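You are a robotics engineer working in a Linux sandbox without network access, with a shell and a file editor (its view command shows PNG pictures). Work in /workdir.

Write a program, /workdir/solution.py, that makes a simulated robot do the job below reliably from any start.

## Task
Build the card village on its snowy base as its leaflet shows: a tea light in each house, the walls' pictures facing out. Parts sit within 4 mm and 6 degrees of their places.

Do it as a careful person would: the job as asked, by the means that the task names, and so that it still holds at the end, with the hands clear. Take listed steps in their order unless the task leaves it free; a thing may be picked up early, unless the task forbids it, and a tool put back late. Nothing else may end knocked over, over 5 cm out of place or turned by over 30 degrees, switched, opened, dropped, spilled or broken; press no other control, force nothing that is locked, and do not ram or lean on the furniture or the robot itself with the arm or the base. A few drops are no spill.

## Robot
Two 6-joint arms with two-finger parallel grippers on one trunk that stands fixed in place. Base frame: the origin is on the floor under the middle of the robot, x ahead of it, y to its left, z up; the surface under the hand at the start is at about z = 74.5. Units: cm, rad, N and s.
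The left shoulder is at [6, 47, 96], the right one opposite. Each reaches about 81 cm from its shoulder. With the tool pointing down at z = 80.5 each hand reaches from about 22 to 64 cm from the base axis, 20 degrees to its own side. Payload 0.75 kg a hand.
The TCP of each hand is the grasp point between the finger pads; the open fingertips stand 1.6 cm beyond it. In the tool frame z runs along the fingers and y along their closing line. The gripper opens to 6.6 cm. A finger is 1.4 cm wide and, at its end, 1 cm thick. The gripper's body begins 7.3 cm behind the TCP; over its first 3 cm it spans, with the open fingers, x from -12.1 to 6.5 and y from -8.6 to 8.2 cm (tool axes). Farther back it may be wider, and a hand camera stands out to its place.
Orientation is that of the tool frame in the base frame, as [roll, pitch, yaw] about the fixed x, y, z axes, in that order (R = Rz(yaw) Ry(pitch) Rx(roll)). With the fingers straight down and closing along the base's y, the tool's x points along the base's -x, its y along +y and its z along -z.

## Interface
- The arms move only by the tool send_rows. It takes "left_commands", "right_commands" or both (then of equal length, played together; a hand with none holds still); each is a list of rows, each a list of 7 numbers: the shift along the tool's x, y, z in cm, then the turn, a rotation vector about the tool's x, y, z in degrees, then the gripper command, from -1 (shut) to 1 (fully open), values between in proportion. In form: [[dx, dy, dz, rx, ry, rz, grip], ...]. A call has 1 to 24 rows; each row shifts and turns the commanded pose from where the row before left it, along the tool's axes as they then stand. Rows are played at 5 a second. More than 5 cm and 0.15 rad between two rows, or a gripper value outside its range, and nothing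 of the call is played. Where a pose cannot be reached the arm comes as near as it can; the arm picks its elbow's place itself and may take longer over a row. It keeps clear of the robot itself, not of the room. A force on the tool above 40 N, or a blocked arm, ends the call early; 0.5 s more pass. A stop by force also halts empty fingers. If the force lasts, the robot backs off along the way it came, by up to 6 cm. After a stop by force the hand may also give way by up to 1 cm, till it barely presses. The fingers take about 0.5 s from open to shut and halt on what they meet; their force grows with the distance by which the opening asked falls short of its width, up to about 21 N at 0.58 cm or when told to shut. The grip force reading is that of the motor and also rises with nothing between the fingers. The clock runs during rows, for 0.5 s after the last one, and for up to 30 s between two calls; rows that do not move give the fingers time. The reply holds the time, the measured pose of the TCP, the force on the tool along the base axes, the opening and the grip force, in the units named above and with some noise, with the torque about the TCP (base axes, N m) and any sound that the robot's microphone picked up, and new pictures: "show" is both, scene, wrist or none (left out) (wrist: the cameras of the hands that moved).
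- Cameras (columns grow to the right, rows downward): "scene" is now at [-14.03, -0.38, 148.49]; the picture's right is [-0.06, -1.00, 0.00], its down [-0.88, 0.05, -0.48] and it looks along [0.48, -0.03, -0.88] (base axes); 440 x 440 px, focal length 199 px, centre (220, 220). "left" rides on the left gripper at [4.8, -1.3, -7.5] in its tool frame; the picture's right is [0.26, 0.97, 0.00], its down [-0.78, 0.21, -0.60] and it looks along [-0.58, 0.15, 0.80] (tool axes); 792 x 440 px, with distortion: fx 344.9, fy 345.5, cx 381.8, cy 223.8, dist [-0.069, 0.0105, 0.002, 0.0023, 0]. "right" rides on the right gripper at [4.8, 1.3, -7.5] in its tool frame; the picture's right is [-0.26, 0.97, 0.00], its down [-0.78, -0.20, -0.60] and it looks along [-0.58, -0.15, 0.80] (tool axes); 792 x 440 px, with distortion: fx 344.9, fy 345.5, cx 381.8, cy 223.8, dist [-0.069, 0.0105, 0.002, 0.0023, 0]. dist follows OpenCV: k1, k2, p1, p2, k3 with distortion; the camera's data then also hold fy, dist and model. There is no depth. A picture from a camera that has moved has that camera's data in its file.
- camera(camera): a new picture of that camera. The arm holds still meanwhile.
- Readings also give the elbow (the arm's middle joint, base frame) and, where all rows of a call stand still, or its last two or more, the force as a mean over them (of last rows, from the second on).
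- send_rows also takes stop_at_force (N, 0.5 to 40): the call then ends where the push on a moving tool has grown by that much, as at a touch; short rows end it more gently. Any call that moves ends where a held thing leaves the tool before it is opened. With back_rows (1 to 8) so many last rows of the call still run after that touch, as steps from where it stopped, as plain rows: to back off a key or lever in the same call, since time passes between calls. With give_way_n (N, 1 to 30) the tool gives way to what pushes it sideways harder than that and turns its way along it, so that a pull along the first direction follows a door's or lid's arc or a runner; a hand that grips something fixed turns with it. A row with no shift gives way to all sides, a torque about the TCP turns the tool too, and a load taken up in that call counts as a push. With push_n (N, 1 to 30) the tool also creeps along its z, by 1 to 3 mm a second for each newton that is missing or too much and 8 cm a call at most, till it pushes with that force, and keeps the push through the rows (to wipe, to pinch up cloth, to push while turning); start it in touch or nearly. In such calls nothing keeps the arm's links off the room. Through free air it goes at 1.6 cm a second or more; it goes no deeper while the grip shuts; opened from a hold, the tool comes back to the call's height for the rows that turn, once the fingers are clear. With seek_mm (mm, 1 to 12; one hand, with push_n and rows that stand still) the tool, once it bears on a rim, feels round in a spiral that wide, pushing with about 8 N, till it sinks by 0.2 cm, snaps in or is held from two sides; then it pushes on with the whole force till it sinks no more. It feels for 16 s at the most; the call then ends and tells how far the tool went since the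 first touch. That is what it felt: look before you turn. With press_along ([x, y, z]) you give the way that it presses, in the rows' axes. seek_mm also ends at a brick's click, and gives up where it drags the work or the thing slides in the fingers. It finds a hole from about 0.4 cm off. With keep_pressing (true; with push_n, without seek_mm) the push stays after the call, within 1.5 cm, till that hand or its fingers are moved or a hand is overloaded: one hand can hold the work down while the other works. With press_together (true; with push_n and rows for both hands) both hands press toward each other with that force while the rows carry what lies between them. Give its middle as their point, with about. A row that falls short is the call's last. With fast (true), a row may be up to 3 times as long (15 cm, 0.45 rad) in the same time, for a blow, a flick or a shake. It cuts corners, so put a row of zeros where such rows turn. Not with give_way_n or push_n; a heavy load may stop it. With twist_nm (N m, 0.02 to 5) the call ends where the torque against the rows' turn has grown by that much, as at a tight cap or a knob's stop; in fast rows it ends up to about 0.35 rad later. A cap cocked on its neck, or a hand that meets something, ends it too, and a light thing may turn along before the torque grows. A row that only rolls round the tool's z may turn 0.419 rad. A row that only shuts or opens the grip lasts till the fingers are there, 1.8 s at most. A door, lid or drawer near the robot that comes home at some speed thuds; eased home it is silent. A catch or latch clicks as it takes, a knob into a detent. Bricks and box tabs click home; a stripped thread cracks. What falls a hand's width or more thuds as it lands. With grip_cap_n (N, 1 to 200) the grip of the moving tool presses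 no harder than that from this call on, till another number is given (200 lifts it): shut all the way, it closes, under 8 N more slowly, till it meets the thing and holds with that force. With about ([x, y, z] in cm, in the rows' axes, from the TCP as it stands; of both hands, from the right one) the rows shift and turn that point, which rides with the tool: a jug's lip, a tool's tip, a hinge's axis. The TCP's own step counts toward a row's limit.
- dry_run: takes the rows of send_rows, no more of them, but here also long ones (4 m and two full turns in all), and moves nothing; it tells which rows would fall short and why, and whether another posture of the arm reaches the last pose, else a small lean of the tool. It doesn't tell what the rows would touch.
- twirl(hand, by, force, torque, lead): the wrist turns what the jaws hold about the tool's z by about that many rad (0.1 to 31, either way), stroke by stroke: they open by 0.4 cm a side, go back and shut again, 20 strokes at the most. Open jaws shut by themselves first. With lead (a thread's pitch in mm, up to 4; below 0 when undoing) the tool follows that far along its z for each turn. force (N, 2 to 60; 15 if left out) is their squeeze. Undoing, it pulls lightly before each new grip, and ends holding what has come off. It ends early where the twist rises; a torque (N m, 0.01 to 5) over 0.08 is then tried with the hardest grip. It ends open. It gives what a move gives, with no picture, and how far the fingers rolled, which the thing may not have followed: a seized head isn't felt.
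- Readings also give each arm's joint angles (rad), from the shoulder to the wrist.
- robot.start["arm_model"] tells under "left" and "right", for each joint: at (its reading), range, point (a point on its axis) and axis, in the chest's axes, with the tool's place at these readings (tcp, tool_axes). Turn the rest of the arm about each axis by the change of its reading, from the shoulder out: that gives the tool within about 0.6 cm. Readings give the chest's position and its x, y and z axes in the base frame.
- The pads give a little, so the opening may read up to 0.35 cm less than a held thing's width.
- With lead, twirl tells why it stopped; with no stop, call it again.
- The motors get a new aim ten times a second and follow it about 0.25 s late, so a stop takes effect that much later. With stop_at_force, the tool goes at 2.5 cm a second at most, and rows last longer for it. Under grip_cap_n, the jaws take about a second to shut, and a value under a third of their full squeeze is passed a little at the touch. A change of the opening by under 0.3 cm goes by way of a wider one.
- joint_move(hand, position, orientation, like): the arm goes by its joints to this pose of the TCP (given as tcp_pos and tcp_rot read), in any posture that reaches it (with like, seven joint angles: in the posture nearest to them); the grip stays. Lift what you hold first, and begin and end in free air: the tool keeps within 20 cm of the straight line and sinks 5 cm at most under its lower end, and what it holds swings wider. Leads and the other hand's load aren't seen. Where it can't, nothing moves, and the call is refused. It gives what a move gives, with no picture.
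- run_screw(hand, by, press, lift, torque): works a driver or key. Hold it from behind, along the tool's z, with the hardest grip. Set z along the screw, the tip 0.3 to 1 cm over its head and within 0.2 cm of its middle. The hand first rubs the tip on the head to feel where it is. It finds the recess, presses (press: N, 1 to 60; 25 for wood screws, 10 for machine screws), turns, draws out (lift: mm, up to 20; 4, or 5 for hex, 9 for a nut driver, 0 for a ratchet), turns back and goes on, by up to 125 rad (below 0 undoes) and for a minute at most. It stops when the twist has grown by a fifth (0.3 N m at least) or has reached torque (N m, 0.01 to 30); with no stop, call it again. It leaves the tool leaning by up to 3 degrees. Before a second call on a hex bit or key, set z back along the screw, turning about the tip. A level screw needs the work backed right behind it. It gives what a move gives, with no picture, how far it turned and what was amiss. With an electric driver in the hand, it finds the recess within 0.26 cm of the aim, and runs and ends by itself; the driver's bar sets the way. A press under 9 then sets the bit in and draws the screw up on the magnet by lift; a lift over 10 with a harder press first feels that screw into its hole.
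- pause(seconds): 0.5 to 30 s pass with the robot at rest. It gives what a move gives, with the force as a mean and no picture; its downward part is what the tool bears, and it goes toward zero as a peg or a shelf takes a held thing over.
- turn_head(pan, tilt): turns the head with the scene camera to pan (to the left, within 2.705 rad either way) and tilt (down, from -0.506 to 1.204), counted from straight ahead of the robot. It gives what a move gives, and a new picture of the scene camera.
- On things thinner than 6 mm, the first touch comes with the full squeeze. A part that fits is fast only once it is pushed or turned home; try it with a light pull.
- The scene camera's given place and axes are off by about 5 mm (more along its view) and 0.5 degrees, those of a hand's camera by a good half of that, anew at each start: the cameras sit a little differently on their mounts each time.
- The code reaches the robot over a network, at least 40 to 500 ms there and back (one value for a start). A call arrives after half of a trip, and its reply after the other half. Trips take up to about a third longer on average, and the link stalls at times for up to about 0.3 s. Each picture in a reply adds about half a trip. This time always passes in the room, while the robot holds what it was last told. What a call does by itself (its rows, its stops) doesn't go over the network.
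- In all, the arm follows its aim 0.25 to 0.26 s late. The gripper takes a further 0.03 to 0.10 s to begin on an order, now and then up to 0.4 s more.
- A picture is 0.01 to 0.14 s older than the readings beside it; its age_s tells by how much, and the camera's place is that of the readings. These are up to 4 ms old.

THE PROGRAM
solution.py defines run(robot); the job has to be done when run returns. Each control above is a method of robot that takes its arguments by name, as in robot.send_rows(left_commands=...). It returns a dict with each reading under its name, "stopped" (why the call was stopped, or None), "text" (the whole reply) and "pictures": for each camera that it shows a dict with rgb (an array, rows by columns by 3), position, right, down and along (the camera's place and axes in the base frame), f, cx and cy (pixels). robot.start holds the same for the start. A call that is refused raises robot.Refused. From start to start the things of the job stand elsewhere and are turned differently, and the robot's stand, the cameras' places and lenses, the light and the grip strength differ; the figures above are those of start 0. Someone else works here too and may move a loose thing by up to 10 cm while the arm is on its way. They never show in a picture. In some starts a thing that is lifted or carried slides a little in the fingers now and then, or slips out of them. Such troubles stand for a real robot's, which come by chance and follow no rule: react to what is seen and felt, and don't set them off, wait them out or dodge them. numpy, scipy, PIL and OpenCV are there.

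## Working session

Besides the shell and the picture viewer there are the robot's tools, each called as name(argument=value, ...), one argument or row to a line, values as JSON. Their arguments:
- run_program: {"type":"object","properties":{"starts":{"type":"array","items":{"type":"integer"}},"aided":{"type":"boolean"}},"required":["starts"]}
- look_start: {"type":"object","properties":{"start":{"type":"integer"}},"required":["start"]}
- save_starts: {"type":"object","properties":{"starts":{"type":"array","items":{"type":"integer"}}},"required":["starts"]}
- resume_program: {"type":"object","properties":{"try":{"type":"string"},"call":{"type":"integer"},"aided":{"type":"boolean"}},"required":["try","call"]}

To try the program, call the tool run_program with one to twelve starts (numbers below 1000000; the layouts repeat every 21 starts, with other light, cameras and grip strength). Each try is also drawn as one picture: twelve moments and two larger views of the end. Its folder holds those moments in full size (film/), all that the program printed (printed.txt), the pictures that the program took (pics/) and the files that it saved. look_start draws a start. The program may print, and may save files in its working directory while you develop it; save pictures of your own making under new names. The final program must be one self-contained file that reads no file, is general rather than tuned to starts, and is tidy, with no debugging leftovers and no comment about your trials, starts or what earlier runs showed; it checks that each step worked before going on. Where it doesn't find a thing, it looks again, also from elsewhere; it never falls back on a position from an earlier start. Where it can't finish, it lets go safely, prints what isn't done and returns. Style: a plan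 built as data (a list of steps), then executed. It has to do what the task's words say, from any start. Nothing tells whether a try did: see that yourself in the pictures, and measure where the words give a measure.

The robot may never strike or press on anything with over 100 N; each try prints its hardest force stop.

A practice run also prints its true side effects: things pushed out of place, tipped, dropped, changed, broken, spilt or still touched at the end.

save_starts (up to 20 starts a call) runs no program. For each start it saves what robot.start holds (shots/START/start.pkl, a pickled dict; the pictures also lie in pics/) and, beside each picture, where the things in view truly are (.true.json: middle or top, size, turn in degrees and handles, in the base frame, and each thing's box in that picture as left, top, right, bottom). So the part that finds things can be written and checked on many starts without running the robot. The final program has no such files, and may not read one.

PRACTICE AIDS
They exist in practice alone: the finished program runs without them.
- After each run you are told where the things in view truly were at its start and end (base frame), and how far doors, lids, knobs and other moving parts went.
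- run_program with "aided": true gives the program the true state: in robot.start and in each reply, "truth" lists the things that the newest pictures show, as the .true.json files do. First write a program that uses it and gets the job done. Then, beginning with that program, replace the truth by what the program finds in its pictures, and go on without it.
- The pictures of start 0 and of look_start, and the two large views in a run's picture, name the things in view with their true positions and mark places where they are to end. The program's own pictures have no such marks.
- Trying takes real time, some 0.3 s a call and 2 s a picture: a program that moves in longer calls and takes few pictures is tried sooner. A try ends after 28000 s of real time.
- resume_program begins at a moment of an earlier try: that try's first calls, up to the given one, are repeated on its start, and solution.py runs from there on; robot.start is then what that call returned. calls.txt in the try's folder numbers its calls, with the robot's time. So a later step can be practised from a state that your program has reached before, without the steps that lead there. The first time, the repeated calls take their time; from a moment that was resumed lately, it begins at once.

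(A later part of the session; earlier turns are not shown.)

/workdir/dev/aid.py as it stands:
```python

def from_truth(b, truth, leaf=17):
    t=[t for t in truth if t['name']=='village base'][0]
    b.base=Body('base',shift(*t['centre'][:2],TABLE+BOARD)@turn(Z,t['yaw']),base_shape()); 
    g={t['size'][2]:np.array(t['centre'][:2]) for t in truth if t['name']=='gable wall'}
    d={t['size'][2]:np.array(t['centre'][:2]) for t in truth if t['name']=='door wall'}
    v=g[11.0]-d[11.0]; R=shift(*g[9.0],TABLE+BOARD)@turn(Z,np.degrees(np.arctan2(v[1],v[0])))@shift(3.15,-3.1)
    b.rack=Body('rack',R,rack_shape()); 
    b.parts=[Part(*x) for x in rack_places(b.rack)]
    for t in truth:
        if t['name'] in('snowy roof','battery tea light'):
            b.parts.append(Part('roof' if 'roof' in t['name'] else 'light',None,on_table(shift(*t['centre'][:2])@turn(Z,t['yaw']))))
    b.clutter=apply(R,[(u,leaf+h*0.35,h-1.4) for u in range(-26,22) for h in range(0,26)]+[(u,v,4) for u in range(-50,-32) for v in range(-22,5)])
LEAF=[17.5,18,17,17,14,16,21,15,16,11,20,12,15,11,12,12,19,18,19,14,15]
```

```bash
cd /workdir && f(){ awk -v a=$2 -v b=$3 '$1>=a && $1<=b' runs/029_start$1/notes.txt | grep -v "candidate" | sed 's/window/w/g; s/red-/r/g; s/blue-/b/g' | cut -c1-150; echo; }; f 173 150 262 | grep -v leans; f 183 850 971 | uniq
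```

```text
153 before red door [19 20] 3.60
163 shut 0.22 [-0.01 -0.01 -0.11 -0.19 0.08 -0.04]
168 drawn 3.43
180 found rack [-0.52 1.22 -0.02 0.00 -0.01 -0.51] [53.74 -6.56 75.88] [0.00 0.00 1.00]
185 examined tall [116 135]
185 placed [116 135] [-0.02 -0.01 -0.04 -0.01 0.04 -0.14]
189 examined blue gable [153 157]
189 placed [153 157] [-0.06 0.01 0.02 0.29 -0.01 0.15]
193 examined blue w [195 218]
193 placed [195 218] [-0.03 0.00 -0.03 0.51 0.08 -0.08]
197 examined red gable [130 144]
197 placed [130 144] [-0.00 0.00 0.01 0.35 0.03 -0.05]
200 examined tall [106 136]
200 placed [106 136] [0.01 -0.01 -0.04 0.38 0.07 -0.11]
204 examined blue door [185 212]
204 placed [185 212] [-0.05 0.01 -0.01 0.32 -0.04 -0.02]
208 examined red w [129 130]
208 placed [129 130] [0.04 0.00 -0.02 0.78 0.04 -0.08]
212 examined short [109 115]
212 placed [109 115] [0.05 -0.00 0.05 -0.09 0.02 -0.01]
215 examined red door [2 111]
215 placed [2 111] [0.03 -0.00 -0.00 0.58 0.03 0.01]
215 resight red door 2 111 32.60 [0.00 0.00 0.00 0.00 0.00 0.00]
215 resight red door 2 111 32.60 [0.00 0.00 0.00 0.00 0.00 0.00]
226 examined red door [4 122]
226 placed [4 122] [0.00 -0.00 -0.01 0.57 -0.01 -0.00]
226 resight red door 4 122 35.20 [0.00 0.00 0.00 0.00 0.00 0.00]
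226 resight red door 4 122 35.20 [0.00 0.00 0.00 0.00 0.00 0.00]
226 TROUBLE the red door has fallen
230 found red door [-2.33 -0.73 0.75 69.96 -68.21 -68.21] [48.33 -10.46 76.05] [0.00 1.00 -0.00]
233 examined blue w [179 186]
233 placed [179 186] [0.08 0.01 -0.01 0.51 0.04 0.02]
236 examined short [103 115]
236 placed [103 115] [0.08 0.01 0.05 -0.50 0.00 0.00]
239 examined red w [127 130]
239 placed [127 130] [0.02 0.00 -0.02 1.04 -0.01 0.03]
239 LEG red door right [-0.00 1.45 -2.86 42.89 -42.89 82.39]
245 before red door [87 91] 6.60
250 shut 6.09 [0.17 -0.08 -0.08 0.27 0.09 0.26]
251 lifted [-0.07 0.12 0.03 -0.15 -0.03 -0.29] 0.04
259 load [74 87] [155 161] 6.09
259 hover [0.29 0.16 -0.19 0.59 0.44 0.05] hold [-0.04 -0.12 -0.00 0.40 1.05 -0.26]
260 way [0.22 0.02 -0.07 0.61 -0.31 0.27] 0.21
260 settled [0.21 0.02 1.18 0.61 -0.31 0.27]
261 plunged [-0.10 0.01 0.56 0.49 0.21 0.06] 0.13
262 sunk [-0.05 0.01 0.01 0.61 0.38 0.22] 0.08

851 leans rw:0.2? short:0.1 bw:0.3 rdoor:-0.2 short:-0.0 rw:0.2 bdoor:-0.0 rgable:-0.1 bw:0.2? bgable:0.1
851 load [23 41] [89 136] 0.27
851 hover [0.10 -0.02 -0.16 -0.10 -0.69 -0.39] hold [0.03 0.01 -0.08 0.01 -0.74 0.00]
852 way [0.08 -0.00 0.09 -0.17 0.08 -0.28] 0.11
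853 way [0.09 0.05 0.04 0.11 -0.05 0.00] 0.09
854 leans rw:0.2? short:0.2 bw:0.3 rdoor:-0.2 short:-0.0 rw:0.2 bdoor:-0.1 rgable:-0.1 bw:0.2? bgable:0.1
854 load [26 41] [88 134] 0.27
855 way [-0.07 -0.06 0.06 -0.15 -0.07 -0.41] 0.11
857 settled [-0.17 0.18 3.49 0.11 0.30 -0.20]
858 plunged [0.11 0.01 2.65 -0.73 -0.57 -0.19] 0.00
859 slid [-0.05 -0.00 0.82 -0.02 0.03 -0.28] 0.05
860 sunk [-0.07 -0.06 0.04 -0.73 -0.58 0.17] 0.15
861 leans rw:0.2? short:0.2 bw:0.3 rdoor:-0.2 short:-0.0 rw:0.2 bdoor:-0.1 rgable:-0.1 bw:0.2? bgable:0.1
861 resight tall 77 168 130.10 [0.00 0.00 0.00 0.00 0.00 0.00]
861 load [27 41] [50 127] 0.27
861 in [-0.05 -0.05 -0.06 -0.78 -0.40 0.16]
861 down [-0.05 -0.05 -0.06 -0.78 -0.40 0.16] 0.14
864 leans rw:0.2? short:-1.0 bw:0.3 rdoor:-0.2 short:-0.0 rw:0.2? bdoor:-0.1 rgable:-0.1 bw:0.2? bgable:0.1
864 placed [111 213] [-0.05 -0.01 -0.02 0.23 -0.10 0.07]
864 DONE red tall
864 LEG tall right [-0.06 0.00 -8.60 0.00 5.00 0.00]
873 leans rw:0.2? short:-1.0 bw:0.3 rdoor:-0.2 short:-0.0 rw:0.2? bdoor:-0.1 rgable:-0.1 bw:0.2? bgable:0.1
873 before tall [36 42] 3.60
880 shut 0.28 [-0.07 -0.02 -0.38 0.30 0.03 -0.19]
881 lifted [0.11 0.00 -0.15 -0.03 -0.23 0.03] 0.15
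888 leans rw:0.2? short:-1.0 bw:0.3 rdoor:-0.1 short:-0.1 rw:0.2? bdoor:0.0 rgable:-0.1 bw:0.2? bgable:0.1
888 load [29 41] [121 147] 0.28
888 hover [0.24 -0.07 -0.08 -0.02 -0.55 0.21] hold [-0.08 0.00 -0.31 -0.04 -0.23 -0.02]
889 way [0.16 0.29 0.20 0.61 -0.26 0.16] 0.28
891 way [0.09 0.21 0.07 0.31 0.01 -0.02] 0.31
893 leans rw:0.2? short:-1.0 bw:0.3 rdoor:-0.1 short:-0.3 rw:0.2? bdoor:-0.0 rgable:-0.1 bw:0.2? bgable:0.1
893 load [27 41] [106 142] 0.28
894 way [0.20 0.21 0.03 0.34 -0.33 0.32] 0.24
895 settled [-0.03 0.07 3.27 0.03 0.17 0.34]
896 plunged [-0.17 -0.19 2.57 -0.56 0.54 0.29] 0.15
897 slid [0.13 0.17 0.92 0.17 -0.10 0.09] 0.34
898 sunk [0.38 0.25 0.72 -0.05 -0.23 0.10] 0.77
899 leans rw:0.2? short:-1.0 bw:0.3 rdoor:-0.1 short:-5.6 rw:0.2? bdoor:0.1 rgable:-0.1 bw:-0.1 bgable:0.1
899 load [25 41] [68 118] 0.28
899 in [-0.03 0.24 0.77 -0.05 2.86 0.10]
899 down [-0.03 0.24 0.77 -0.05 2.86 0.10] 0.74
903 leans rw:0.2? short:-1.0 bw:0.3 rdoor:-0.1 short:-5.8 rw:0.2? bdoor:-0.1 rgable:-0.1 bw:-0.1? bgable:0.1
903 placed [75 184] [-0.05 -0.00 0.01 -0.92 -0.02 -0.00]
903 resight tall 75 184 127.50 [0.00 0.00 0.00 0.00 0.00 0.00]
903 DONE blue tall
906 leans rw:0.2? short:-0.8 bw:0.3 rdoor:-0.1 short:-5.9 rw:0.2? bdoor:-0.1 rgable:-0.1 bw:-0.1? bgable:0.1
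906 examined roof [124 152]
906 placed [124 152] [0.00 -0.04 -0.08 -0.05 -0.12 -0.08]
909 leans rw:0.2? short:-0.8 bw:0.3 rdoor:-0.1 short:-5.9 rw:0.2? bdoor:-0.0 rgable:-0.1 bw:-0.1? bgable:0.1
909 examined roof [118 148]
909 placed [118 148] [0.01 -0.05 -0.06 0.31 -0.14 0.05]
913 leans rw:0.2? short:-0.8 bw:0.3 rdoor:-0.1 short:-5.8 rw:0.2? bdoor:-0.0 rgable:-0.1 bw:-0.1? bgable:0.1
913 examined tall [14 194]
913 placed [14 194] [0.03 0.01 0.01 -1.00 0.03 0.01]
913 resight tall 14 194 135 [0.11 0.31 0.31 -0.35 3.16 0.37]
913 TROUBLE the tall sits askew
918 leans rw:0.2? short:-0.7 bw:0.3 rdoor:-0.1 short:-5.8 rw:0.2? bdoor:-0.0 rgable:-0.1 bw:-0.1? bgable:0.1
918 examined tall [107 146]
918 placed [107 146] [0.01 -0.01 -0.02 -0.25 -0.05 0.07]
918 TROUBLE no hand can set the short straight
918 schedule ['tall:1.4']
918 LEG tall right [-0.06 0.00 -8.60 0.00 5.00 0.00]
927 leans rw:0.2? short:-0.7 bw:0.3 rdoor:-0.1 short:-5.5 rw:0.2? bdoor:-0.0 rgable:-0.1 bw:-0.1? bgable:0.1
927 before tall [12 44] 3.60
931 shut 0.26 [-0.02 0.08 0.22 0.07 -0.09 0.10]
932 lifted [-0.04 0.04 -0.12 0.05 0.02 -0.07] 0.12
933 lifted [-0.04 0.01 -0.24 0.04 0.03 -0.21] 0.24
934 lifted [0.02 0.05 -0.25 0.18 0.10 0.22] 0.26
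939 leans rw:0.2? short:-0.9 bw:0.1 rdoor:-0.1 short:-0.2 rw:0.2? bdoor:0.1 rgable:-0.1 bw:-0.1? bgable:0.1
939 load [28 41] [100 131] 0.26
939 hover [-0.10 -0.02 0.73 -0.22 -0.11 0.09] hold [0.00 0.01 0.63 0.01 -0.42 -0.01]
940 way [-0.09 -0.04 0.06 -0.22 -0.05 0.01] 0.11
941 way [-0.08 -0.06 0.04 -0.23 0.00 0.15] 0.07
942 leans rw:0.2? short:-0.8 bw:0.1 rdoor:-0.1 short:-0.1 rw:0.2? bdoor:0.0 rgable:-0.1 bw:-0.1 bgable:0.1
942 load [28 40] [88 129] 0.26
943 way [-0.03 -0.14 0.09 -0.09 0.08 0.22] 0.22
943 settled [-0.03 -0.14 3.54 -0.09 0.08 0.22]
944 plunged [0.26 0.18 2.40 0.77 -0.74 -0.01] 0.02
945 slid [-0.06 -0.05 0.79 0.14 0.03 -0.05] 0.25
946 sunk [-0.13 -0.12 -0.01 0.74 -0.23 0.01] 0.16
947 leans rw:0.2? short:-0.8 bw:0.1 rdoor:-0.1 short:-0.1 rw:0.2? bdoor:-0.0 rgable:-0.1 bw:0.0 bgable:0.1
947 load [26 40] [74 118] 0.26
947 in [-0.07 -0.12 -0.06 0.72 -0.66 -0.05]
947 down [-0.07 -0.12 -0.06 0.72 -0.66 -0.05] 0.20
950 leans rw:0.2? short:-0.8 bw:0.1 rdoor:-0.1 short:-0.4 rw:0.2? bdoor:-0.0 rgable:-0.1 bw:0.0? bgable:0.1
950 placed [138 192] [-0.06 -0.02 -0.02 0.50 0.01 -0.04]
950 DONE blue tall
955 leans rw:0.2? short:-0.7 bw:0.1 rdoor:-0.1 short:-0.4 rw:0.2? bdoor:-0.0 rgable:-0.1 bw:0.0 bgable:0.1
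955 examined roof [81 107]
955 placed [81 107] [-0.03 -0.03 -0.07 0.24 0.09 -0.03]
958 leans rw:0.2? short:-1.1 bw:0.1 rdoor:-0.1 short:-0.4 rw:0.2? bdoor:-0.1 rgable:-0.1 bw:0.0 bgable:0.1
958 examined roof [107 123]
958 placed [107 123] [-0.02 -0.06 -0.07 0.31 -0.09 0.32]
962 leans rw:0.2? short:-1.1 bw:0.1 rdoor:-0.1 short:-0.4 rw:0.2? bdoor:-0.1 rgable:-0.1 bw:0.0 bgable:0.1
962 examined tall [86 150]
962 placed [86 150] [-0.07 0.00 -0.01 0.37 -0.01 -0.01]
965 leans rw:0.2? short:-0.9 bw:0.1 rdoor:-0.2 short:-0.5 rw:0.2? bdoor:0.1 rgable:-0.1 bw:0.0 bgable:0.1
965 examined tall [106 147]
965 placed [106 147] [-0.09 -0.03 -0.03 0.12 0.02 -0.15]
```

```bash
cd /workdir && ls && wc -l src/* && cat dev/final.py && cat dev/mk.sh
```

```text
__pycache__
dev
pics
runs
shots
solution.py
src
start0
tmp
   157 src/a_geom.py
   263 src/b_shapes.py
   252 src/c_vision.py
   114 src/d_search.py
   200 src/e_arm.py
   332 src/f_bench.py
   303 src/g_route.py
   222 src/h_survey.py
   321 src/i_build.py
   141 src/j_run.py
  2305 total
# builds the tidy file: the sources without their notes; reports what is unused
import glob,re,ast,sys,collections
s=''.join(open(f).read() for f in sorted(glob.glob('/workdir/src/*.py')))
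s=s.replace('''    def note(self, *words, sets=None):
        pass

''','')
lines=[l for l in s.split('\n') if not l.strip().startswith('self.note(')]
s='\n'.join(lines)
s=re.sub(r'\n{3,}(?=# -{20})','\n\n\n',s)
s=re.sub(r'\n{4,}','\n\n\n',s).rstrip()+'\n'
assert 'self.note' not in s and 'sets=sets' not in s
tree=ast.parse(s)
loads=collections.Counter(n.id for n in ast.walk(tree) if isinstance(n,ast.Name) and isinstance(n.ctx,ast.Load))
attrs=collections.Counter(n.attr for n in ast.walk(tree) if isinstance(n,ast.Attribute) and isinstance(n.ctx,ast.Load))
for n in ast.walk(tree):
    if isinstance(n,(ast.FunctionDef,ast.ClassDef)) and not loads[n.name]+attrs[n.name] and not n.name.startswith('__'): print('unused def',n.name)
    if isinstance(n,ast.FunctionDef):
        used={m.id for m in ast.walk(n) if isinstance(m,ast.Name) and isinstance(m.ctx,ast.Load)}
        for name in {m.id for m in ast.walk(n) if isinstance(m,ast.Name) and isinstance(m.ctx,ast.Store)}|{a.arg for a in n.args.args}:
            if name not in used and name not in('_','self'): print('unused local',n.name,name)
    if isinstance(n,ast.Attribute) and isinstance(n.ctx,ast.Store) and not attrs[n.attr]: print('unused attr',n.attr)
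    if isinstance(n,(ast.Import,ast.ImportFrom)):
        for a in n.names:
            if not loads[(a.asname or a.name)]: print('unused import',a.name)
for n in tree.body:
    if isinstance(n,ast.Assign):
        for m in ast.walk(n):
            if isinstance(m,ast.Name) and isinstance(m.ctx,ast.Store) and not loads[m.id]: print('unused const',m.id)
print('lines',s.count('\n'),'longest',max(map(len,lines)),'over 130:',sum(len(l)>130 for l in lines))
open(sys.argv[1],'w').write(s)
#!/bin/bash
cd /workdir; cat src/*.py dev/harness.py dev/aid.py dev/$1.py > solution.py; python -m py_compile solution.py && echo ok
```

```bash
cd /workdir && cat src/i_build.py
```

```text
# ---------------------------------------------------------------- taking and placing parts

AIM = {"light": (0.07, 0.07, 0.35, 1.5, 1.5, 6), "roof": (0.15, 0.12, 0.22, 1.5, 1.5, 1.5), "tall": (0.12, 0.12, 0.35, 1.2, 1.2, 2)}
AIM_CARD = (0.15, 0.08, 0.35, 1.2, 1.2, 1.2)


class Builder(Surveyor):
    """Takes parts up, sets them down and checks each step in its pictures."""

    errand = ()     # the places between which a part was last carried

    def go(self, arm, pose):
        arm.trim = np.eye(4)
        q = arm.posture(pose, 0.15)
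        if q is None:
            raise NoWay(f"the {arm.side} hand does not reach there")
        self.travel(arm, q)

    @contextlib.contextmanager
    def attempt(self, arm, pose):
        """Remembers the pose that a hand was making for, if that goes wrong."""
        try:
            yield
        except Trouble:
            if not self.doubted:
                self.mishaps.append((arm, pose))
            raise

    def stir(self, pose):
        """Takes the cards near a pose to have been touched."""
        for card in self.slotted:
            card.sure &= np.linalg.norm((card.pose - pose)[:2, 3]) > 7.5

    def reach_round(self, part, arm, grip, place):
        """Brings the open fingers round a part."""
        self.park(self.other(arm))
        part.lean *= np.sign(place.pose[:3, 0] @ part.pose[:3, 0])
        part.place, part.pose = place, place.pose @ turn(X, part.lean)
        arm.jaws(self.roomy(arm, place.pose @ grip.pose, grip.width + SPARE))
        self.go(arm, place.pose @ grip.pose @ shift(z=-BACK))
        sets = self.look(arm)
        if not place.board and self.resight(part, sets, shift(*part.pose[:3, 3]), (0.7, 0.7, 0, 0, 0, 8)):
            self.stand(part, part.pose)
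            self.doubted = [thing for thing in self.doubted if thing is not part]
            sets = self.look(arm)
        self.note("before", part.name, support(sets, part), arm.grip, sets=sets)
        if not (sighted(sets, part) or place.board and sighted(sets, *self.riders(place.board))):
            self.doubted = list(dict.fromkeys([place.board or part] + self.doubted))
        if self.doubted:
            raise Trouble(f"the {self.doubted[0].name} is not where it was")
        arm.line(part.place.pose @ grip.pose)

    def grasp(self, part, arm, grip, place):
        """Shuts a hand on a part."""
        self.reach_round(part, arm, grip, place)
        try:
            if arm.settle(part.place.pose @ grip.pose, np.eye(4), (0.2, 0.1, 0.25, 0.8, 2, 0.8)) > 3:
                raise Trouble(f"the fingers do not get round the {part.name}")
            arm.jaws(0)
            self.note("shut", arm.opening, between(part.place.pose @ grip.pose, arm.hand.pose) / spread(1, 1))
            if abs(arm.opening - grip.width + 0.07) > 0.12 + 0.15 * grip.width:
                if place.board:
                    self.suspect(part, place)
                raise Trouble(f"the fingers missed the {part.name}")
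        except Trouble:
            self.let_go(arm, grip.width)
            raise

    def lift(self, arm, place):
        """Draws a held part up from its place, and shakes it loose where it jams."""
        for stop in place.stops[::-1]:
            for _ in range(4):
                arm.line(place.above(stop) @ inverse(arm.hold))
                self.note("lifted", between(place.above(stop), arm.held.pose) / spread(1, 1), arm.strain)
                if (arm.held.pose - place.pose)[2, 3] > stop - 1.1:
                    break
                arm.wriggle()
            else:
                raise Trouble(f"the {arm.held.name} does not come free")
        self.stir(place.pose)

    def take(self, part, leg):
        arm = leg.arm
        with self.attempt(arm, leg.pick.place.pose @ leg.grip.pose):
            self.grasp(part, arm, leg.grip, leg.pick.place)
            place, part.place, part.job, part.lean = part.place, None, None, 0.0
            miss = between(place.pose @ leg.grip.pose, arm.hand.pose) * (1, 0, 1, 0, 1, 0)
            arm.held, arm.hold = part, inverse(leg.grip.pose @ step(miss))
            self.lift(arm, place)

    def pinch(self, card, arm, grip, lean):
        """Closes the fingers loosely round a card in its slot, such that it is left at a lean."""
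        goal, wide = card.place.pose @ shift(y=-lean * DEG * grip[2, 3]) @ grip, arm.grip
        for _ in range(3):
            if arm.settle(goal, np.eye(4), (0.4, 0.06, 0.4, 1.2, 3, 1.5)) > 3:
                return
            arm.jaws(CARD + 0.2 + 0.045 * abs(lean))
            off = between(goal, arm.hand.pose)[1]
            self.note("pinched", card.name, lean, between(goal, arm.hand.pose) / spread(1, 1), arm.opening)
            arm.jaws(wide)
            card.lean, card.pose = lean, card.place.pose @ turn(X, lean)
            if abs(off) < 0.13:
                return

    def open_up(self, arm, width):
        if arm.strain > 0.6:
            arm.relax()
        arm.jaws(self.roomy(arm, arm.hand.pose, width + SPARE))
        arm.held = None

    def back_off(self, arm):
        self.stir(arm.hand.pose)
        poses = [arm.hand.pose @ shift(z=-back) for back in np.linspace(BACK, 0, 6)]
        arm.line(max(poses, key=lambda pose: arm.posture(pose, 0.15) is not None))

    def let_go(self, arm, width):
        self.open_up(arm, width)
        self.back_off(arm)

    def check_load(self, arm, eye, place):
        """Sees how a part lies in the fingers, and where its place is; tells whether the part was seen well."""
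        part, sets = arm.held, self.look(arm, eye)
        if self.resight(part, sets, arm.hand.pose, (0.6, 0, 0.6, 0, 10, 0)):
            arm.hold = inverse(arm.hand.pose) @ part.pose
            sets = self.look(arm, eye)
        self.note("load", [support([s], part) for s in sets], arm.opening, sets=sets)
        if place.board in self.doubted:
            raise Trouble(f"the {place.board.name} is not where it was")
        if arm.opening < 0.1 or belied(sets, part):
            raise Trouble(f"the {part.name} is not seen in the fingers")
        return sighted(sets, part)

    def insert(self, arm, eye, place, aim):
        """Lines a held part up with the mouth of its place and lowers it home, in several tries if need be."""
        part, bias, home = arm.held, np.zeros(2), max(0.3, place.mouth - 1)

        def off():
            return between(place.pose, part.pose)[:3]
        for _ in range(4):
            arm.settle(place.pose @ shift(*bias, place.mouth + 0.1), arm.hold, aim, HOVER - 0.1)
            self.note("settled", between(place.pose, part.pose) / spread(1, 1))
            arm.sink(off()[2] - place.mouth + 0.35, upright=False)
            self.note("plunged", between(place.pose, part.pose) / spread(1, 1), arm.strain)
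            if off()[2] < place.mouth - 0.15 or (abs(off()[:2]) < np.multiply(aim[:2], 2.2)).all():
                if off()[2] > 1.5:
                    arm.line(place.above(0.8) @ inverse(arm.hold))
                    self.note("slid", between(place.pose, part.pose) / spread(1, 1), arm.strain)
                arm.sink(np.clip(off()[2] + 0.1, 0.1, 1))
                self.note("sunk", between(place.pose, part.pose) / spread(1, 1), arm.strain)
                if off()[2] > home / 2 + 0.05:
                    arm.wriggle()
                    self.note("wriggled", between(place.pose, part.pose) / spread(1, 1), arm.strain)
                self.check_load(arm, eye, place)
                self.note("in", between(place.pose, part.pose) / spread(1, 1))
                if off()[2] < home:
                    return
            bias = np.clip(bias - 0.2 * off()[:2], -0.15, 0.15)
            arm.line(place.above(place.mouth + HOVER + 0.2) @ inverse(arm.hold))
            self.check_load(arm, eye, place)
        raise Trouble(f"the {part.name} does not go in")

    def lower(self, arm, eye, place):
        """Takes a held part down to its place, or back up if that fails. A roof stops just short, so as not to drag the walls."""
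        aim = AIM.get(arm.held.kind, AIM_CARD)
        try:
            for stop in place.stops[1:]:
                arm.line(place.above(stop) @ inverse(arm.hold))
                self.note("way", between(place.above(stop), arm.held.pose) / spread(1, 1), arm.strain)
                if arm.settle(place.above(stop), arm.hold, (0.12, 0.15, 0.4, 1.5, 1.5, 2)) > 4:
                    raise Trouble(f"the {arm.held.name} is held up on its way down")
            if len(place.stops) > 1:
                self.check_load(arm, eye, place)
            if place.mouth:
                arm.line(place.above(place.mouth + HOVER) @ inverse(arm.hold))
                self.note("way", between(place.above(place.mouth + HOVER), arm.held.pose) / spread(1, 1), arm.strain)
                self.insert(arm, eye, place, aim)
            elif arm.settle(place.above(0.35), arm.hold, aim) > 2:
                raise Trouble(f"the {arm.held.name} does not come down on its place")
            self.note("down", between(place.pose, arm.held.pose) / spread(1, 1), arm.strain)
        except Trouble:
            for stop in place.stops[::-1]:
                if stop > between(place.pose, arm.held.pose)[2]:
                    arm.line(place.above(stop) @ inverse(arm.hold))
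            self.stir(place.pose)
            raise

    def put(self, part, leg, lean=None):
        """Sets a held part down, and leaves it at a lean if one is given."""
        arm, eye, place = leg.arm, self.other(leg.arm), leg.put.place
        with self.attempt(arm, place.pose @ leg.grip.pose):
            poses = [place.above(height) for height in (place.stops[0], place.mouth + HOVER)]
            hands = [pose @ inverse(arm.hold) for pose in (*poses[::-1], place.pose)]
            self.park(eye)
            self.go(arm, hands[1])
            ghosts = [Body("", hand, arm.hand.shape) for hand in hands + [hands[2] @ shift(z=-BACK)]]
            self.watch(self.outlooks(eye, part, poses, ghosts))
            if not self.check_load(arm, eye, place):
                raise Trouble(f"the {part.name} is hard to see in the fingers")
            self.note("hover", between(poses[0], part.pose) / spread(1, 1), "hold", between(inverse(leg.grip.pose), arm.hold) / spread(1, 1))
            if np.greater(apart(leg.grip.pose, inverse(arm.hold)), (1, 6)).any():
                raise Trouble(f"the {part.name} has slid in the fingers")
            self.lower(arm, eye, place)
            self.open_up(arm, leg.grip.width)
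            part.place, part.pose, part.toppled = place, place.pose, part.toppled and not place.board
            if lean is not None and leg.grip.width < 1:
                self.pinch(part, arm, inverse(arm.hold), lean)
            self.back_off(arm)
            self.check_placed(part, self.look(arm, eye))

    def carry(self, part, legs, lean=None):
        for leg in legs:
            self.note("LEG", part.name, leg.arm.side, between(DOWN, leg.grip.pose) / spread(1, 1))
            self.errand = [visit.place for visit in (leg.pick, leg.put) if visit.place]
            if part.place:
                self.take(part, leg)
            self.put(part, leg, lean if leg is legs[-1] else None)
            self.trusted = []

    def deliver(self, part, job):
        legs = self.route(part, job.place)[1]
        if not legs:
            raise NoWay(f"no hand can take the {part.name} to its place")
        self.carry(part, legs, job.lean)
        part.job = job
        self.note("DONE", job.house, job.kind)

    def set_aside(self, part, *ghosts):
        """Stands a part at the free place that is easiest to get to, clear of some ghosts."""
        legs = self.route(part, *self.stations(part, *ghosts))[1]
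        if not legs:
            raise NoWay(f"there is no place for the {part.name}")
        self.carry(part, legs)

    def clear_round(self, part):
        """Sets aside another part that keeps the hands from taking this one up, if there is one."""
        for other in self.parts:
            picks = self.picks(part, other) if other.place and not other.job else {}
            if picks:
                arm, index = min(picks, key=lambda key: picks[key].price)
                pose = picks[arm, index].place.pose @ part.grips[index].pose
                return self.set_aside(other, *(Body("", pose @ shift(z=-back), hand_shape(arm.side, OPEN)) for back in (0, 2, BACK)))

    def lay_down(self, part):
        """Lets go of a held part just above the bare table."""
        arm = self.holder(part)
        room = self.gauge(arm)
        for spot, angle in itertools.product(self.clearings(part), range(0, 360, 45)):
            pose = spot.above(0.5 + part.foot) @ turn(Z, angle) @ inverse(arm.hold)
            if all(q is not None and room(q)[0] > 0.3 for q in map(arm.posture, (pose, shift(z=BACK) @ pose))):
                self.go(arm, shift(z=BACK) @ pose)
                arm.line(pose)
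                self.stand(part, part.pose)
                return self.let_go(arm, arm.opening)

    def recover(self):
        """Notes where a part that has left the fingers may be: at the places that it was between, or on what was below."""
        for arm in self.arms:
            if arm.held and arm.opening < 0.1:
                part, arm.held = arm.held, None
                below = shift(*part.pose[:2, 3], TABLE + BOARD) @ turn(Z, yaw(part.pose))
                places = [place for place in self.errand if place.board and apart(place.pose, below)[0] < 8]
                places += [Place(board, inverse(board.pose) @ below, mouth=0.3) for board in (self.base, self.rack)
                           if part.kind in LOOSE and board.covers(below[:3, 3], 0)]
                self.stand(part, self.suspect(part, *places))
                self.trusted.append(part)

    def tidy(self):
        """Stands the cards that have fallen over in free slots."""
        with contextlib.suppress(NoWay):
            while any(part.toppled for part in self.parts):
                self.set_aside(max(self.parts, key=lambda part: (bool(self.holder(part)), part.toppled)))

    def plumb(self, card, lean):
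        """Leaves a card that stands in the base at another lean."""
        choices = [grip._replace(width=CARD + 0.16 * grip.pose[2, 3]) for grip in card.grips]
        visits = self.visits(card, Place(self.base, card.place.offset, card.place.slot, stops=()), choices, self.obstacles(card))
        if not visits:
            raise NoWay(f"no hand can set the {card.name} straight")
        arm, index = min(visits, key=lambda key: visits[key].price + 0.5 * choices[key[1]].price - 0.3 * choices[key[1]].pose[2, 3])
        grip, place = choices[index], card.place.moved(inverse(card.place.offset) @ visits[arm, index].place.offset)
        self.note("PLUMB", card.name, arm.side, card.lean, lean, between(DOWN, grip.pose) / spread(1, 1))
        with self.attempt(arm, place.pose @ grip.pose):
            self.reach_round(card, arm, grip, place)
            self.pinch(card, arm, grip.pose, lean)
            self.back_off(arm)
            self.look(arm)
            self.note("plumbed")

    def tow(self, goal):
        """Draws the rack a little way over the table, by a low card that lies in line with the table's drag."""
        for part in self.in_the_way(goal):
            self.set_aside(part, Body("", shift(x=-1) @ goal, self.rack.shape))
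        change, feet = goal @ inverse(self.rack.pose), apply(self.rack.pose, box(range(-24, 25, 4), (-4, 4), [0]))
        drag, offers = unit(apply(change, feet) - feet), []
        for card in self.riders(self.rack)[1:]:
            choices, twist = card.grips, abs(np.cross(feet - card.pose[:3, 3], drag)[:, 2].mean())
            for (arm, index), visit in self.visits(card, card.place, choices, self.obstacles(card), onward=change).items():
                grip = choices[index]
                price = visit.price + grip.price + 0.15 * twist + 0.1 * (grip.pose[2, 3] + 5 * (card.kind == "tall"))
                offers.append((price, card, arm, grip, visit.place))
        if not offers:
            raise NoWay("no hand can draw the rack")
        _, card, arm, grip, place = min(offers, key=lambda offer: offer[0])
        self.note("TOW", card.name, arm.side, between(self.rack.pose, goal) / spread(1, 1))
        with self.attempt(arm, place.pose @ grip.pose):
            self.grasp(card, arm, grip, place)
            start, change = arm.hand.pose, goal @ inverse(self.rack.pose)
            try:
                arm.line(change @ start, 0.3)
                arm.settle(change @ start, np.eye(4), (0.3, 0.3, 0.3, 2.5, 2.5, 1.5), effort=3)
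                self.note("drawn", arm.strain)
            finally:
                moved = arm.hand.pose @ inverse(start) @ self.rack.pose
                pivot = apply(moved, place.offset[:3, 3])[:2]
                self.stand(self.rack, shift(*pivot, TABLE + BOARD) @ turn(Z, yaw(moved)) @ shift(*-place.offset[:2, 3]))
                self.doubted.append(self.rack)
                self.let_go(arm, CARD)
        self.track()
        self.note("towed", between(goal, self.rack.pose) / spread(1, 1))
```

```bash
cd /workdir && cat src/j_run.py src/h_survey.py
```

```text
# ---------------------------------------------------------------- the leaflet, step by step

# A step's tasks (kind, house, side), the lean that its cards are left at, and the leans that other cards must have for it.
# The window walls fit closely, so the walls beside them are first tipped apart like a funnel, and set upright afterwards.
Step = collections.namedtuple("Step", "tasks lean needs")
APART = 5.0
SETBACKS = 25       # so many troubles are put up with
ENDS = [(kind, house, side) for house in PLOTS for kind, side in WALL_SIDES if kind != "window"]
SIDES = [(kind, house, side) for house in PLOTS for kind, side in WALL_SIDES if kind == "window"]
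PLAN = [
    Step([("light", house) for house in PLOTS], None, {}),
    Step(ENDS, APART, {}),
    Step(SIDES, 0, {"door": APART, "gable": APART}),
    Step([("roof", house) for house in PLOTS], None, {"door": 0, "gable": 0, "window": 0}),
    Step([("short", house) for house in PLOTS], 0, {"door": 0, "gable": 0}),
    Step([("tall", house) for house in PLOTS], None, {"short": 0}),
]


class Foreman(Builder):
    """Works through the plan; after any trouble it finds out how things stand, and plans anew."""

    def __init__(self, robot):
        super().__init__(robot)
        self.plumbings = collections.Counter()

    def undone(self, plan):
        """The steps of a plan that are left, each as a list of the jobs that are left of it."""
        done = [part.job.task for part in self.parts if part.job]
        steps = [[Job(self.base, task, step.lean, step.needs) for task in step.tasks if task not in done] for step in plan]
        return [jobs for jobs in steps if jobs]

    def straighten(self, needs, houses):
        """Makes sure that the cards of some houses have the leans that are needed."""
        cards = [card for card in self.slotted if card.job and card.job.house in houses and card.kind in needs]
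        looks = collections.Counter()
        while True:
            self.track()
            wrong = [card for card in cards if card.sure and abs(card.lean - needs[card.kind]) > LEAN / 2 and self.plumbings[card] < 10]
            unsure = [card for card in cards if not card.sure and looks[card] < 3]
            if wrong:
                card = min(wrong, key=lambda card: card.kind == "window")
                self.plumbings[card] += 1
                hindrances = [arm.held for arm in self.arms if arm.held] + self.roofs_over(card)
                if hindrances:
                    self.set_aside(hindrances[0])
                    raise Trouble(f"the {card.name} leans")
                self.plumb(card, needs[card.kind])
                looks.clear()
            elif unsure:
                card = unsure[0]
                with contextlib.suppress(NoWay):
                    if belied(self.examine(card, again=looks[card] > 0), card) and not self.roofs_over(card):
                        self.suspect(card, card.place)
                looks[card] += 1
            else:
                return

    def make_room(self, jobs):
        """Where parts have no route: looks closely at what stands near them, cuts the margins and clears cards out of the way."""
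        if self.nerve == 3:
            raise Hopeless("no hand can bring the next parts to their places")
        self.nerve += 1
        self.chart([])
        for part in self.parts:
            goals = [job.place for job in jobs if job.takes(part)]
            if goals and part.place and not self.route(part, *goals)[1]:
                self.look_round(part)
                if not self.picks(part):
                    self.clear_round(part)

    def advance(self, steps):
        """Does the first of some steps. If its parts are hard to reach, the rack is drawn to a better place first."""
        for arm in self.arms:
            if arm.held and not any(job.takes(arm.held) for job in steps[0]):
                self.set_aside(arm.held)
        self.straighten(steps[0][0].needs, [job.house for job in steps[0]])
        for tows in range(4):
            moves = self.schedule(steps[0], iter(range(4)))
            self.note("schedule", moves and [f"{m.part.name}:{m.price:.1f}" for m in moves])
            if tows == 3 or any(arm.held for arm in self.arms) or (moves and (tows or self.hardship(steps[:1]) < 4)):
                break
            goal = self.handier_rack(steps)
            if goal is None or (moves and np.less(apart(goal, self.rack.pose), (0.8, 2)).all()):
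                break
            self.tow(goal)
        if not moves:
            return self.make_room(steps[0])
        for index, move in enumerate(moves):
            self.straighten(move.job.needs, [later.job.house for later in moves[index:]])
            self.deliver(move.part, move.job)

    def inspect(self):
        """Looks the finished village over; whatever sits askew is put on again."""
        for part in self.parts:
            if part.kind in ("roof", "tall"):
                self.suspect(part, part.place)
        self.straighten({"door": 0, "gable": 0}, PLOTS)

    def work(self, plan):
        """Tells whether the plan was carried out."""
        for arm in self.arms:
            arm.anchor(arm.q)
        for _ in range(SETBACKS):
            try:
                if self.rack_home is None:
                    self.survey()
                self.recover()
                self.track()
                self.tidy()
                while self.undone(plan):
                    self.advance(self.undone(plan))
                self.inspect()
                return True
            except Trouble as trouble:
                print(f"Setback: {trouble}.")
                self.note("TROUBLE", trouble)
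                if isinstance(trouble, Hopeless):
                    break
        return False

    def withdraw(self):
        """Empties the hands and takes them away."""
        for arm, put_down in itertools.product(self.arms, (self.set_aside, self.set_aside, self.lay_down)):
            if arm.held and arm.opening > 0.1:
                with contextlib.suppress(Trouble):
                    put_down(arm.held)
        for arm in self.arms:
            with contextlib.suppress(Trouble):
                self.park(arm)


def run(robot):
    foreman = Foreman(robot)
    finished = foreman.work(PLAN)
    foreman.withdraw()
    left = [f"the {job.kind} on the {job.house} side" for jobs in foreman.undone(PLAN) for job in jobs]
    left += [f"setting the {card.name} upright" for card in foreman.slotted if card.sure and abs(card.lean) > LEAN / 2]
    print("The village is built." if finished and not left else f"Not done: {', '.join(left) or 'the last check'}.")


# ---------------------------------------------------------------- finding the things

SEARCH = {"base": (1.5, range(0, 360, 8), 0.2), "rack": (1.5, range(0, 360, 5), 0.09),      # pitch, turns, least merit
          "roof": (1.5, range(0, 180, 15), 0.3), "light": (1.0, [0], 0.3)}


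class Surveyor(Router):
    """Finds the things on the table, and finds them again when they have moved."""

    def __init__(self, robot):
        super().__init__(robot)
        self.relief = None
        self.suspects = {}      # parts that may have fallen: the places where they may be, and where to search otherwise

    def overlook(self, pan):
        """A new view from the head."""
        picture = self.robot.turn_head(pan=pan, tilt=1.0)["pictures"]["scene"]
        pose = shift(*picture["position"])
        pose[:3, :3] = Rotation.from_matrix(np.transpose([picture[axis] for axis in ("right", "down", "along")])).as_matrix()
        arms = [Body(b.name, b.pose, b.shape) for arm in self.arms for b in (arm.hand, arm.forearm)]
        return View(picture, Body("head", pose), np.eye(4), self.balance["scene"], arms)

    def guesses(self, thing, views, spots, others, unturned):
        """Likely poses among some spots for a thing on the table, each rated against the least that will do."""
        pitch, yaws, least = SEARCH.get(thing.name, (1.2, range(0, 360, 20), 0.4))
        if unturned:
            pitch, yaws = 0.7, yaw(thing.pose) + np.arange(-6, 7, 2)
        grid = box(*(np.arange(low - 2, high + 2, pitch) for low, high in zip(spots.min(0)[:2], spots.max(0)[:2])), [TABLE])
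        for other in others:
            grid = grid[~other.covers(grid, 0.5)]
        poses = steps(np.array([[*spot, 0, 0, angle * DEG] for spot in grid for angle in yaws]))
        tilts = (-88, -55, -25, 0, 25, 55) if thing.toppled else (0,)
        poses = np.vstack([poses @ turn(X, tilt) @ shift(z=thing.foot) for tilt in tilts])
        pitches = spread(pitch, 15) if thing.toppled else spread(pitch, pitch, 0, 0, 0, np.ptp(yaws[:2]))
        found = [(rating / least, pose) for rating, pose in hunt(views, self.riders(thing), poses, pitches, others)]
        return found + [(rating / 0.45, pose) for rating, pose in (trace(views[-1], thing, spots) if thing.toppled else ())]

    def find(self, thing, views, spots, unturned=False):
        """Searches pictures for a thing that is on the table among some spots; tells whether it was found."""
        riders, finds = self.riders(thing), [(0, thing.pose)]
        others = [other for other in self.things if other not in riders]
        for rating, pose in self.guesses(thing, views, spots, others, unturned):
            self.stand(thing, pose)
            for reaches in ((12, 8, 6), (6, 4, 2.5, 1.5))[not thing.toppled:]:
                sets = fit(views, riders, riders + others, [self.tie(body, 1) for body in riders], reaches)
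            good, total = support(sets, *riders)
            self.note("candidate", thing.name, rating, good, total, thing.pose[:3, 3], thing.pose[2, :3])
            if good > 30 and rating * good / total > 1:
                finds.append((rating * good * good / total, thing.pose))
        self.stand(thing, max(finds, key=lambda find: find[0])[1])
        return len(finds) > 1

    def scan(self, arm, spots):
        """Adds a view from where an arm's camera sees most of those spots that have been seen least."""
        def seen(view):
            return view.sees(spots, self.parts, 10) * np.minimum(35 / np.linalg.norm(spots - view.pose[:3, 3], axis=1), 1) ** 2
        need = 0.25 ** sum(map(seen, self.views), np.zeros(len(spots)))
        odds = need * np.exp(-np.linalg.norm(spots - shoulder(arm.side), axis=1) / 20)
        places = [q for target in self.dice.choice(spots, 5, p=odds / odds.sum())
                  for q in self.viewpoints(arm, target, (24, 44), (45, 90), 10)]
        self.watch([Outlook(need @ seen(self.imagine(arm, q)), arm, q) for q in places])
        self.look(arm)
        self.views += self.latest

    def find_boards(self):
        """Finds the base and the rack from the head; returns the view that shows them."""
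        for pan in (0.0, 0.4, -0.4):
            self.base, self.rack, self.parts = Body("base", np.eye(4), base_shape()), None, []
            view = self.overlook(pan)
            self.rebalance(view, "scene", TABLETOP, WOOD)
            if self.find(self.base, [view], TABLETOP):
                self.whiten(view, "scene")
                self.rack = Body("rack", np.eye(4), rack_shape())
                self.parts = [Part(*card) for card in rack_places(self.rack)]
                if self.find(self.rack, [view], TABLETOP):
                    return view
        raise Trouble("the base and the rack are not in sight")

    def chart(self, views):
        """Brings the map of what else stands about up to date with some views."""
        for view in views:
            self.relief.carve(view, self.parts)
        for thing in self.grounded:
            self.relief.omit(thing)
        self.clutter, self.litter = self.relief.surface(0.4 * self.nerve), self.relief.feet(0.4 * self.nerve)

    def survey(self):
        """Finds everything, calibrates both arms and maps what else stands about."""
        for arm in self.arms:
            self.park(arm)
        self.relief, missing = Relief(), list(LOOSE)
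        self.views, self.doubted = [self.find_boards()], []
        spots = TABLETOP[self.rack.covers(TABLETOP, 28) & (abs(TABLETOP[:, 1] - self.rack.pose[1, 3]) < 42)]
        self.chart(self.views)
        for arm in self.arms:
            self.calibrate(arm)
            self.chart(self.views)
            for _ in range(3):
                self.scan(arm, spots)
                self.chart(self.latest)
            self.park(arm)
        for arm in self.arms * 3:
            for kind in missing[:]:
                part = Part(kind, None, on_table(np.eye(4)))
                if self.find(part, self.views, spots):
                    self.parts.append(part)
                    missing.remove(kind)
            if not missing:
                self.rack_home, self.first_places = self.rack.pose, [part.place for part in self.grounded[2:]]
                self.floor = LOW
                return self.chart([])
            self.scan(arm, spots)
            self.chart(self.latest)
            self.park(arm)
        raise Trouble(f"a {missing[0]} is not to be found")

    def look_round(self, part):
        """Maps what stands near a part more closely."""
        spots = self.clutter[np.linalg.norm(self.clutter - part.pose[:3, 3] - 8 * Z, axis=1) < 15]
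        self.views = []
        for arm in self.by_distance(part.pose[:3, 3])[:1] * 3 * bool(len(spots)):
            with contextlib.suppress(NoWay):
                self.park(self.other(arm))
                self.scan(arm, spots)
        self.chart(self.views)

    def search(self, thing):
        """Looks for a thing on the table, ever farther from where it was."""
        before, self.views = thing.pose, []
        marks = np.array([body.pose[:3, 3] for body in self.riders(thing) if len(body.shape.patches)])
        near, far = self.by_distance(marks.mean(0))
        for count, arm in enumerate((near, near, far) * 5):
            radius = max(14, 3.5 * count)
            spots = TABLETOP[np.linalg.norm(TABLETOP - before[:3, 3], axis=1) < radius]
            sights = TABLETOP[(np.linalg.norm(TABLETOP[:, None] - marks, axis=-1) < radius - 2).any(1)]
            with contextlib.suppress(NoWay):
                if len(spots) and len(sights):
                    self.park(self.other(arm))
                    self.scan(arm, sights)
                    if any(self.find(thing, self.views, spots, unturned) for unturned in (True, False)[count > 3 or thing.toppled:]):
                        break
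        else:
            raise Hopeless(f"the {thing.name} is not to be found")
        self.note("found", thing.name, between(before, thing.pose) / spread(1, 1), thing.pose[:3, 3], thing.pose[2, :3])
        self.doubted.remove(thing)
        self.trusted.append(thing)
        for part in self.riders(thing)[1:]:
            if apart(before, thing.pose)[0] > 1 and set(self.roofs_over(part)) <= {part}:
                self.suspect(part, part.place)

    def suspect(self, part, *places):
        """Notes that a part is at one of some places, or else has fallen; returns the pose to search from then."""
        fall = shift(*part.pose[:2, 3], TABLE + part.foot)
        self.suspects[part] = places, fall
        return fall

    def track(self):
        """Finds again whatever may have been moved or may have fallen."""
        while self.doubted or self.suspects:
            self.floor = HIGH if self.doubted else LOW
            if self.doubted:
                self.search(self.doubted[0])
                continue
            part, (places, fall) = self.suspects.popitem()
            if not any(self.rests_at(part, place) for place in places):
                part.job, part.lean, part.toppled = None, 0.0, part.kind not in LOOSE
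                self.stand(part, fall)
                self.doubted.append(part)
                raise Trouble(f"the {part.name} has fallen")
        self.floor = LOW

    def rests_at(self, part, place):
        """Tells whether a part is at or near a place on a board, for all that two looks show."""
        for again in (False, True):
            part.place, part.pose = place, place.pose @ turn(X, part.lean)
            sets = self.examine(part, again)
            if self.check_placed(part, sets) or not belied(sets, part) or place.board in self.doubted:
                return True
        return False

    def check_placed(self, part, sets):
        """Tells whether pictures show a part at its place. If it sits askew there, that is noted as a trouble."""
        place, middle = part.place, shift(*part.shape.corners.mean(0))
        self.note("placed", support(sets, part), between(place.pose, part.pose) / spread(1, 1), sets=sets)
        seen = self.resight(part, sets, place.pose, (0.5, 0.4, 0.4, 6, 5, 5)) or sighted(sets, part)
        if place.slot and not seen:
            seen = self.resight(part, sets, place.pose, (0, 0, 0.3, 18, 0, 0))      # half out of its slot, a card leans far
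        lean = np.clip(between(place.pose, part.pose)[3] / DEG, -LEAN, LEAN) if place.slot else 0
        if seen and place.board and np.greater(apart(place.pose @ turn(X, lean) @ middle, part.pose @ middle), (0.33, 4.5)).any():
            part.place, part.job, part.lean = place.moved(inverse(place.pose) @ part.pose), None, 0.0
            raise Trouble(f"the {part.name} sits askew")
        return seen

    def examine(self, part, again=False):
        """Looks at a part with the free hand that can see it best; if again, then from somewhere else."""
        for arm in self.arms:
            if arm.held or again:
                self.park(arm)
        eyes = [view.pose[:3, 3] for view in self.latest if again]
        outlooks = [outlook for arm in self.arms if not arm.held for outlook in self.outlooks(arm, part, [part.pose])]
        sets = self.look(self.watch([outlook for outlook in outlooks if all(
            np.linalg.norm((outlook.arm.tool(outlook.q) @ outlook.arm.mounting)[:3, 3] - eye) > 8 for eye in eyes)]))
        self.note("examined", part.name, support(sets, part), sets=sets)
        return sets

    def resight(self, part, sets, pivot, sizes):
        """If pictures confirm little of a part, tries other poses about a pivot; tells whether one fits clearly better."""
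        good, total = support(sets, part)
        before = best = part.pose
        if good < 0.5 * total:
            bar = 1.3 * good + 30
            for move in steps(self.dice.normal(0, 1, (30, 6)) * spread(*sizes) * np.linspace(0, 1.3, 30)[:, None]):
                part.pose = pivot @ move @ inverse(pivot) @ before
                trial = fit(self.latest, [part], self.things, [Tie(part, part.pose, (0.2, 2))], (12, 6, 3, 1.5))
                found, shown = support(trial, part)
                if found > max(bar, 0.5 * shown):
                    bar, best = found, part.pose
            self.note("resight", part.name, good, total, bar, between(before, best) / spread(1, 1))
        part.pose = best
        return best is not before
```

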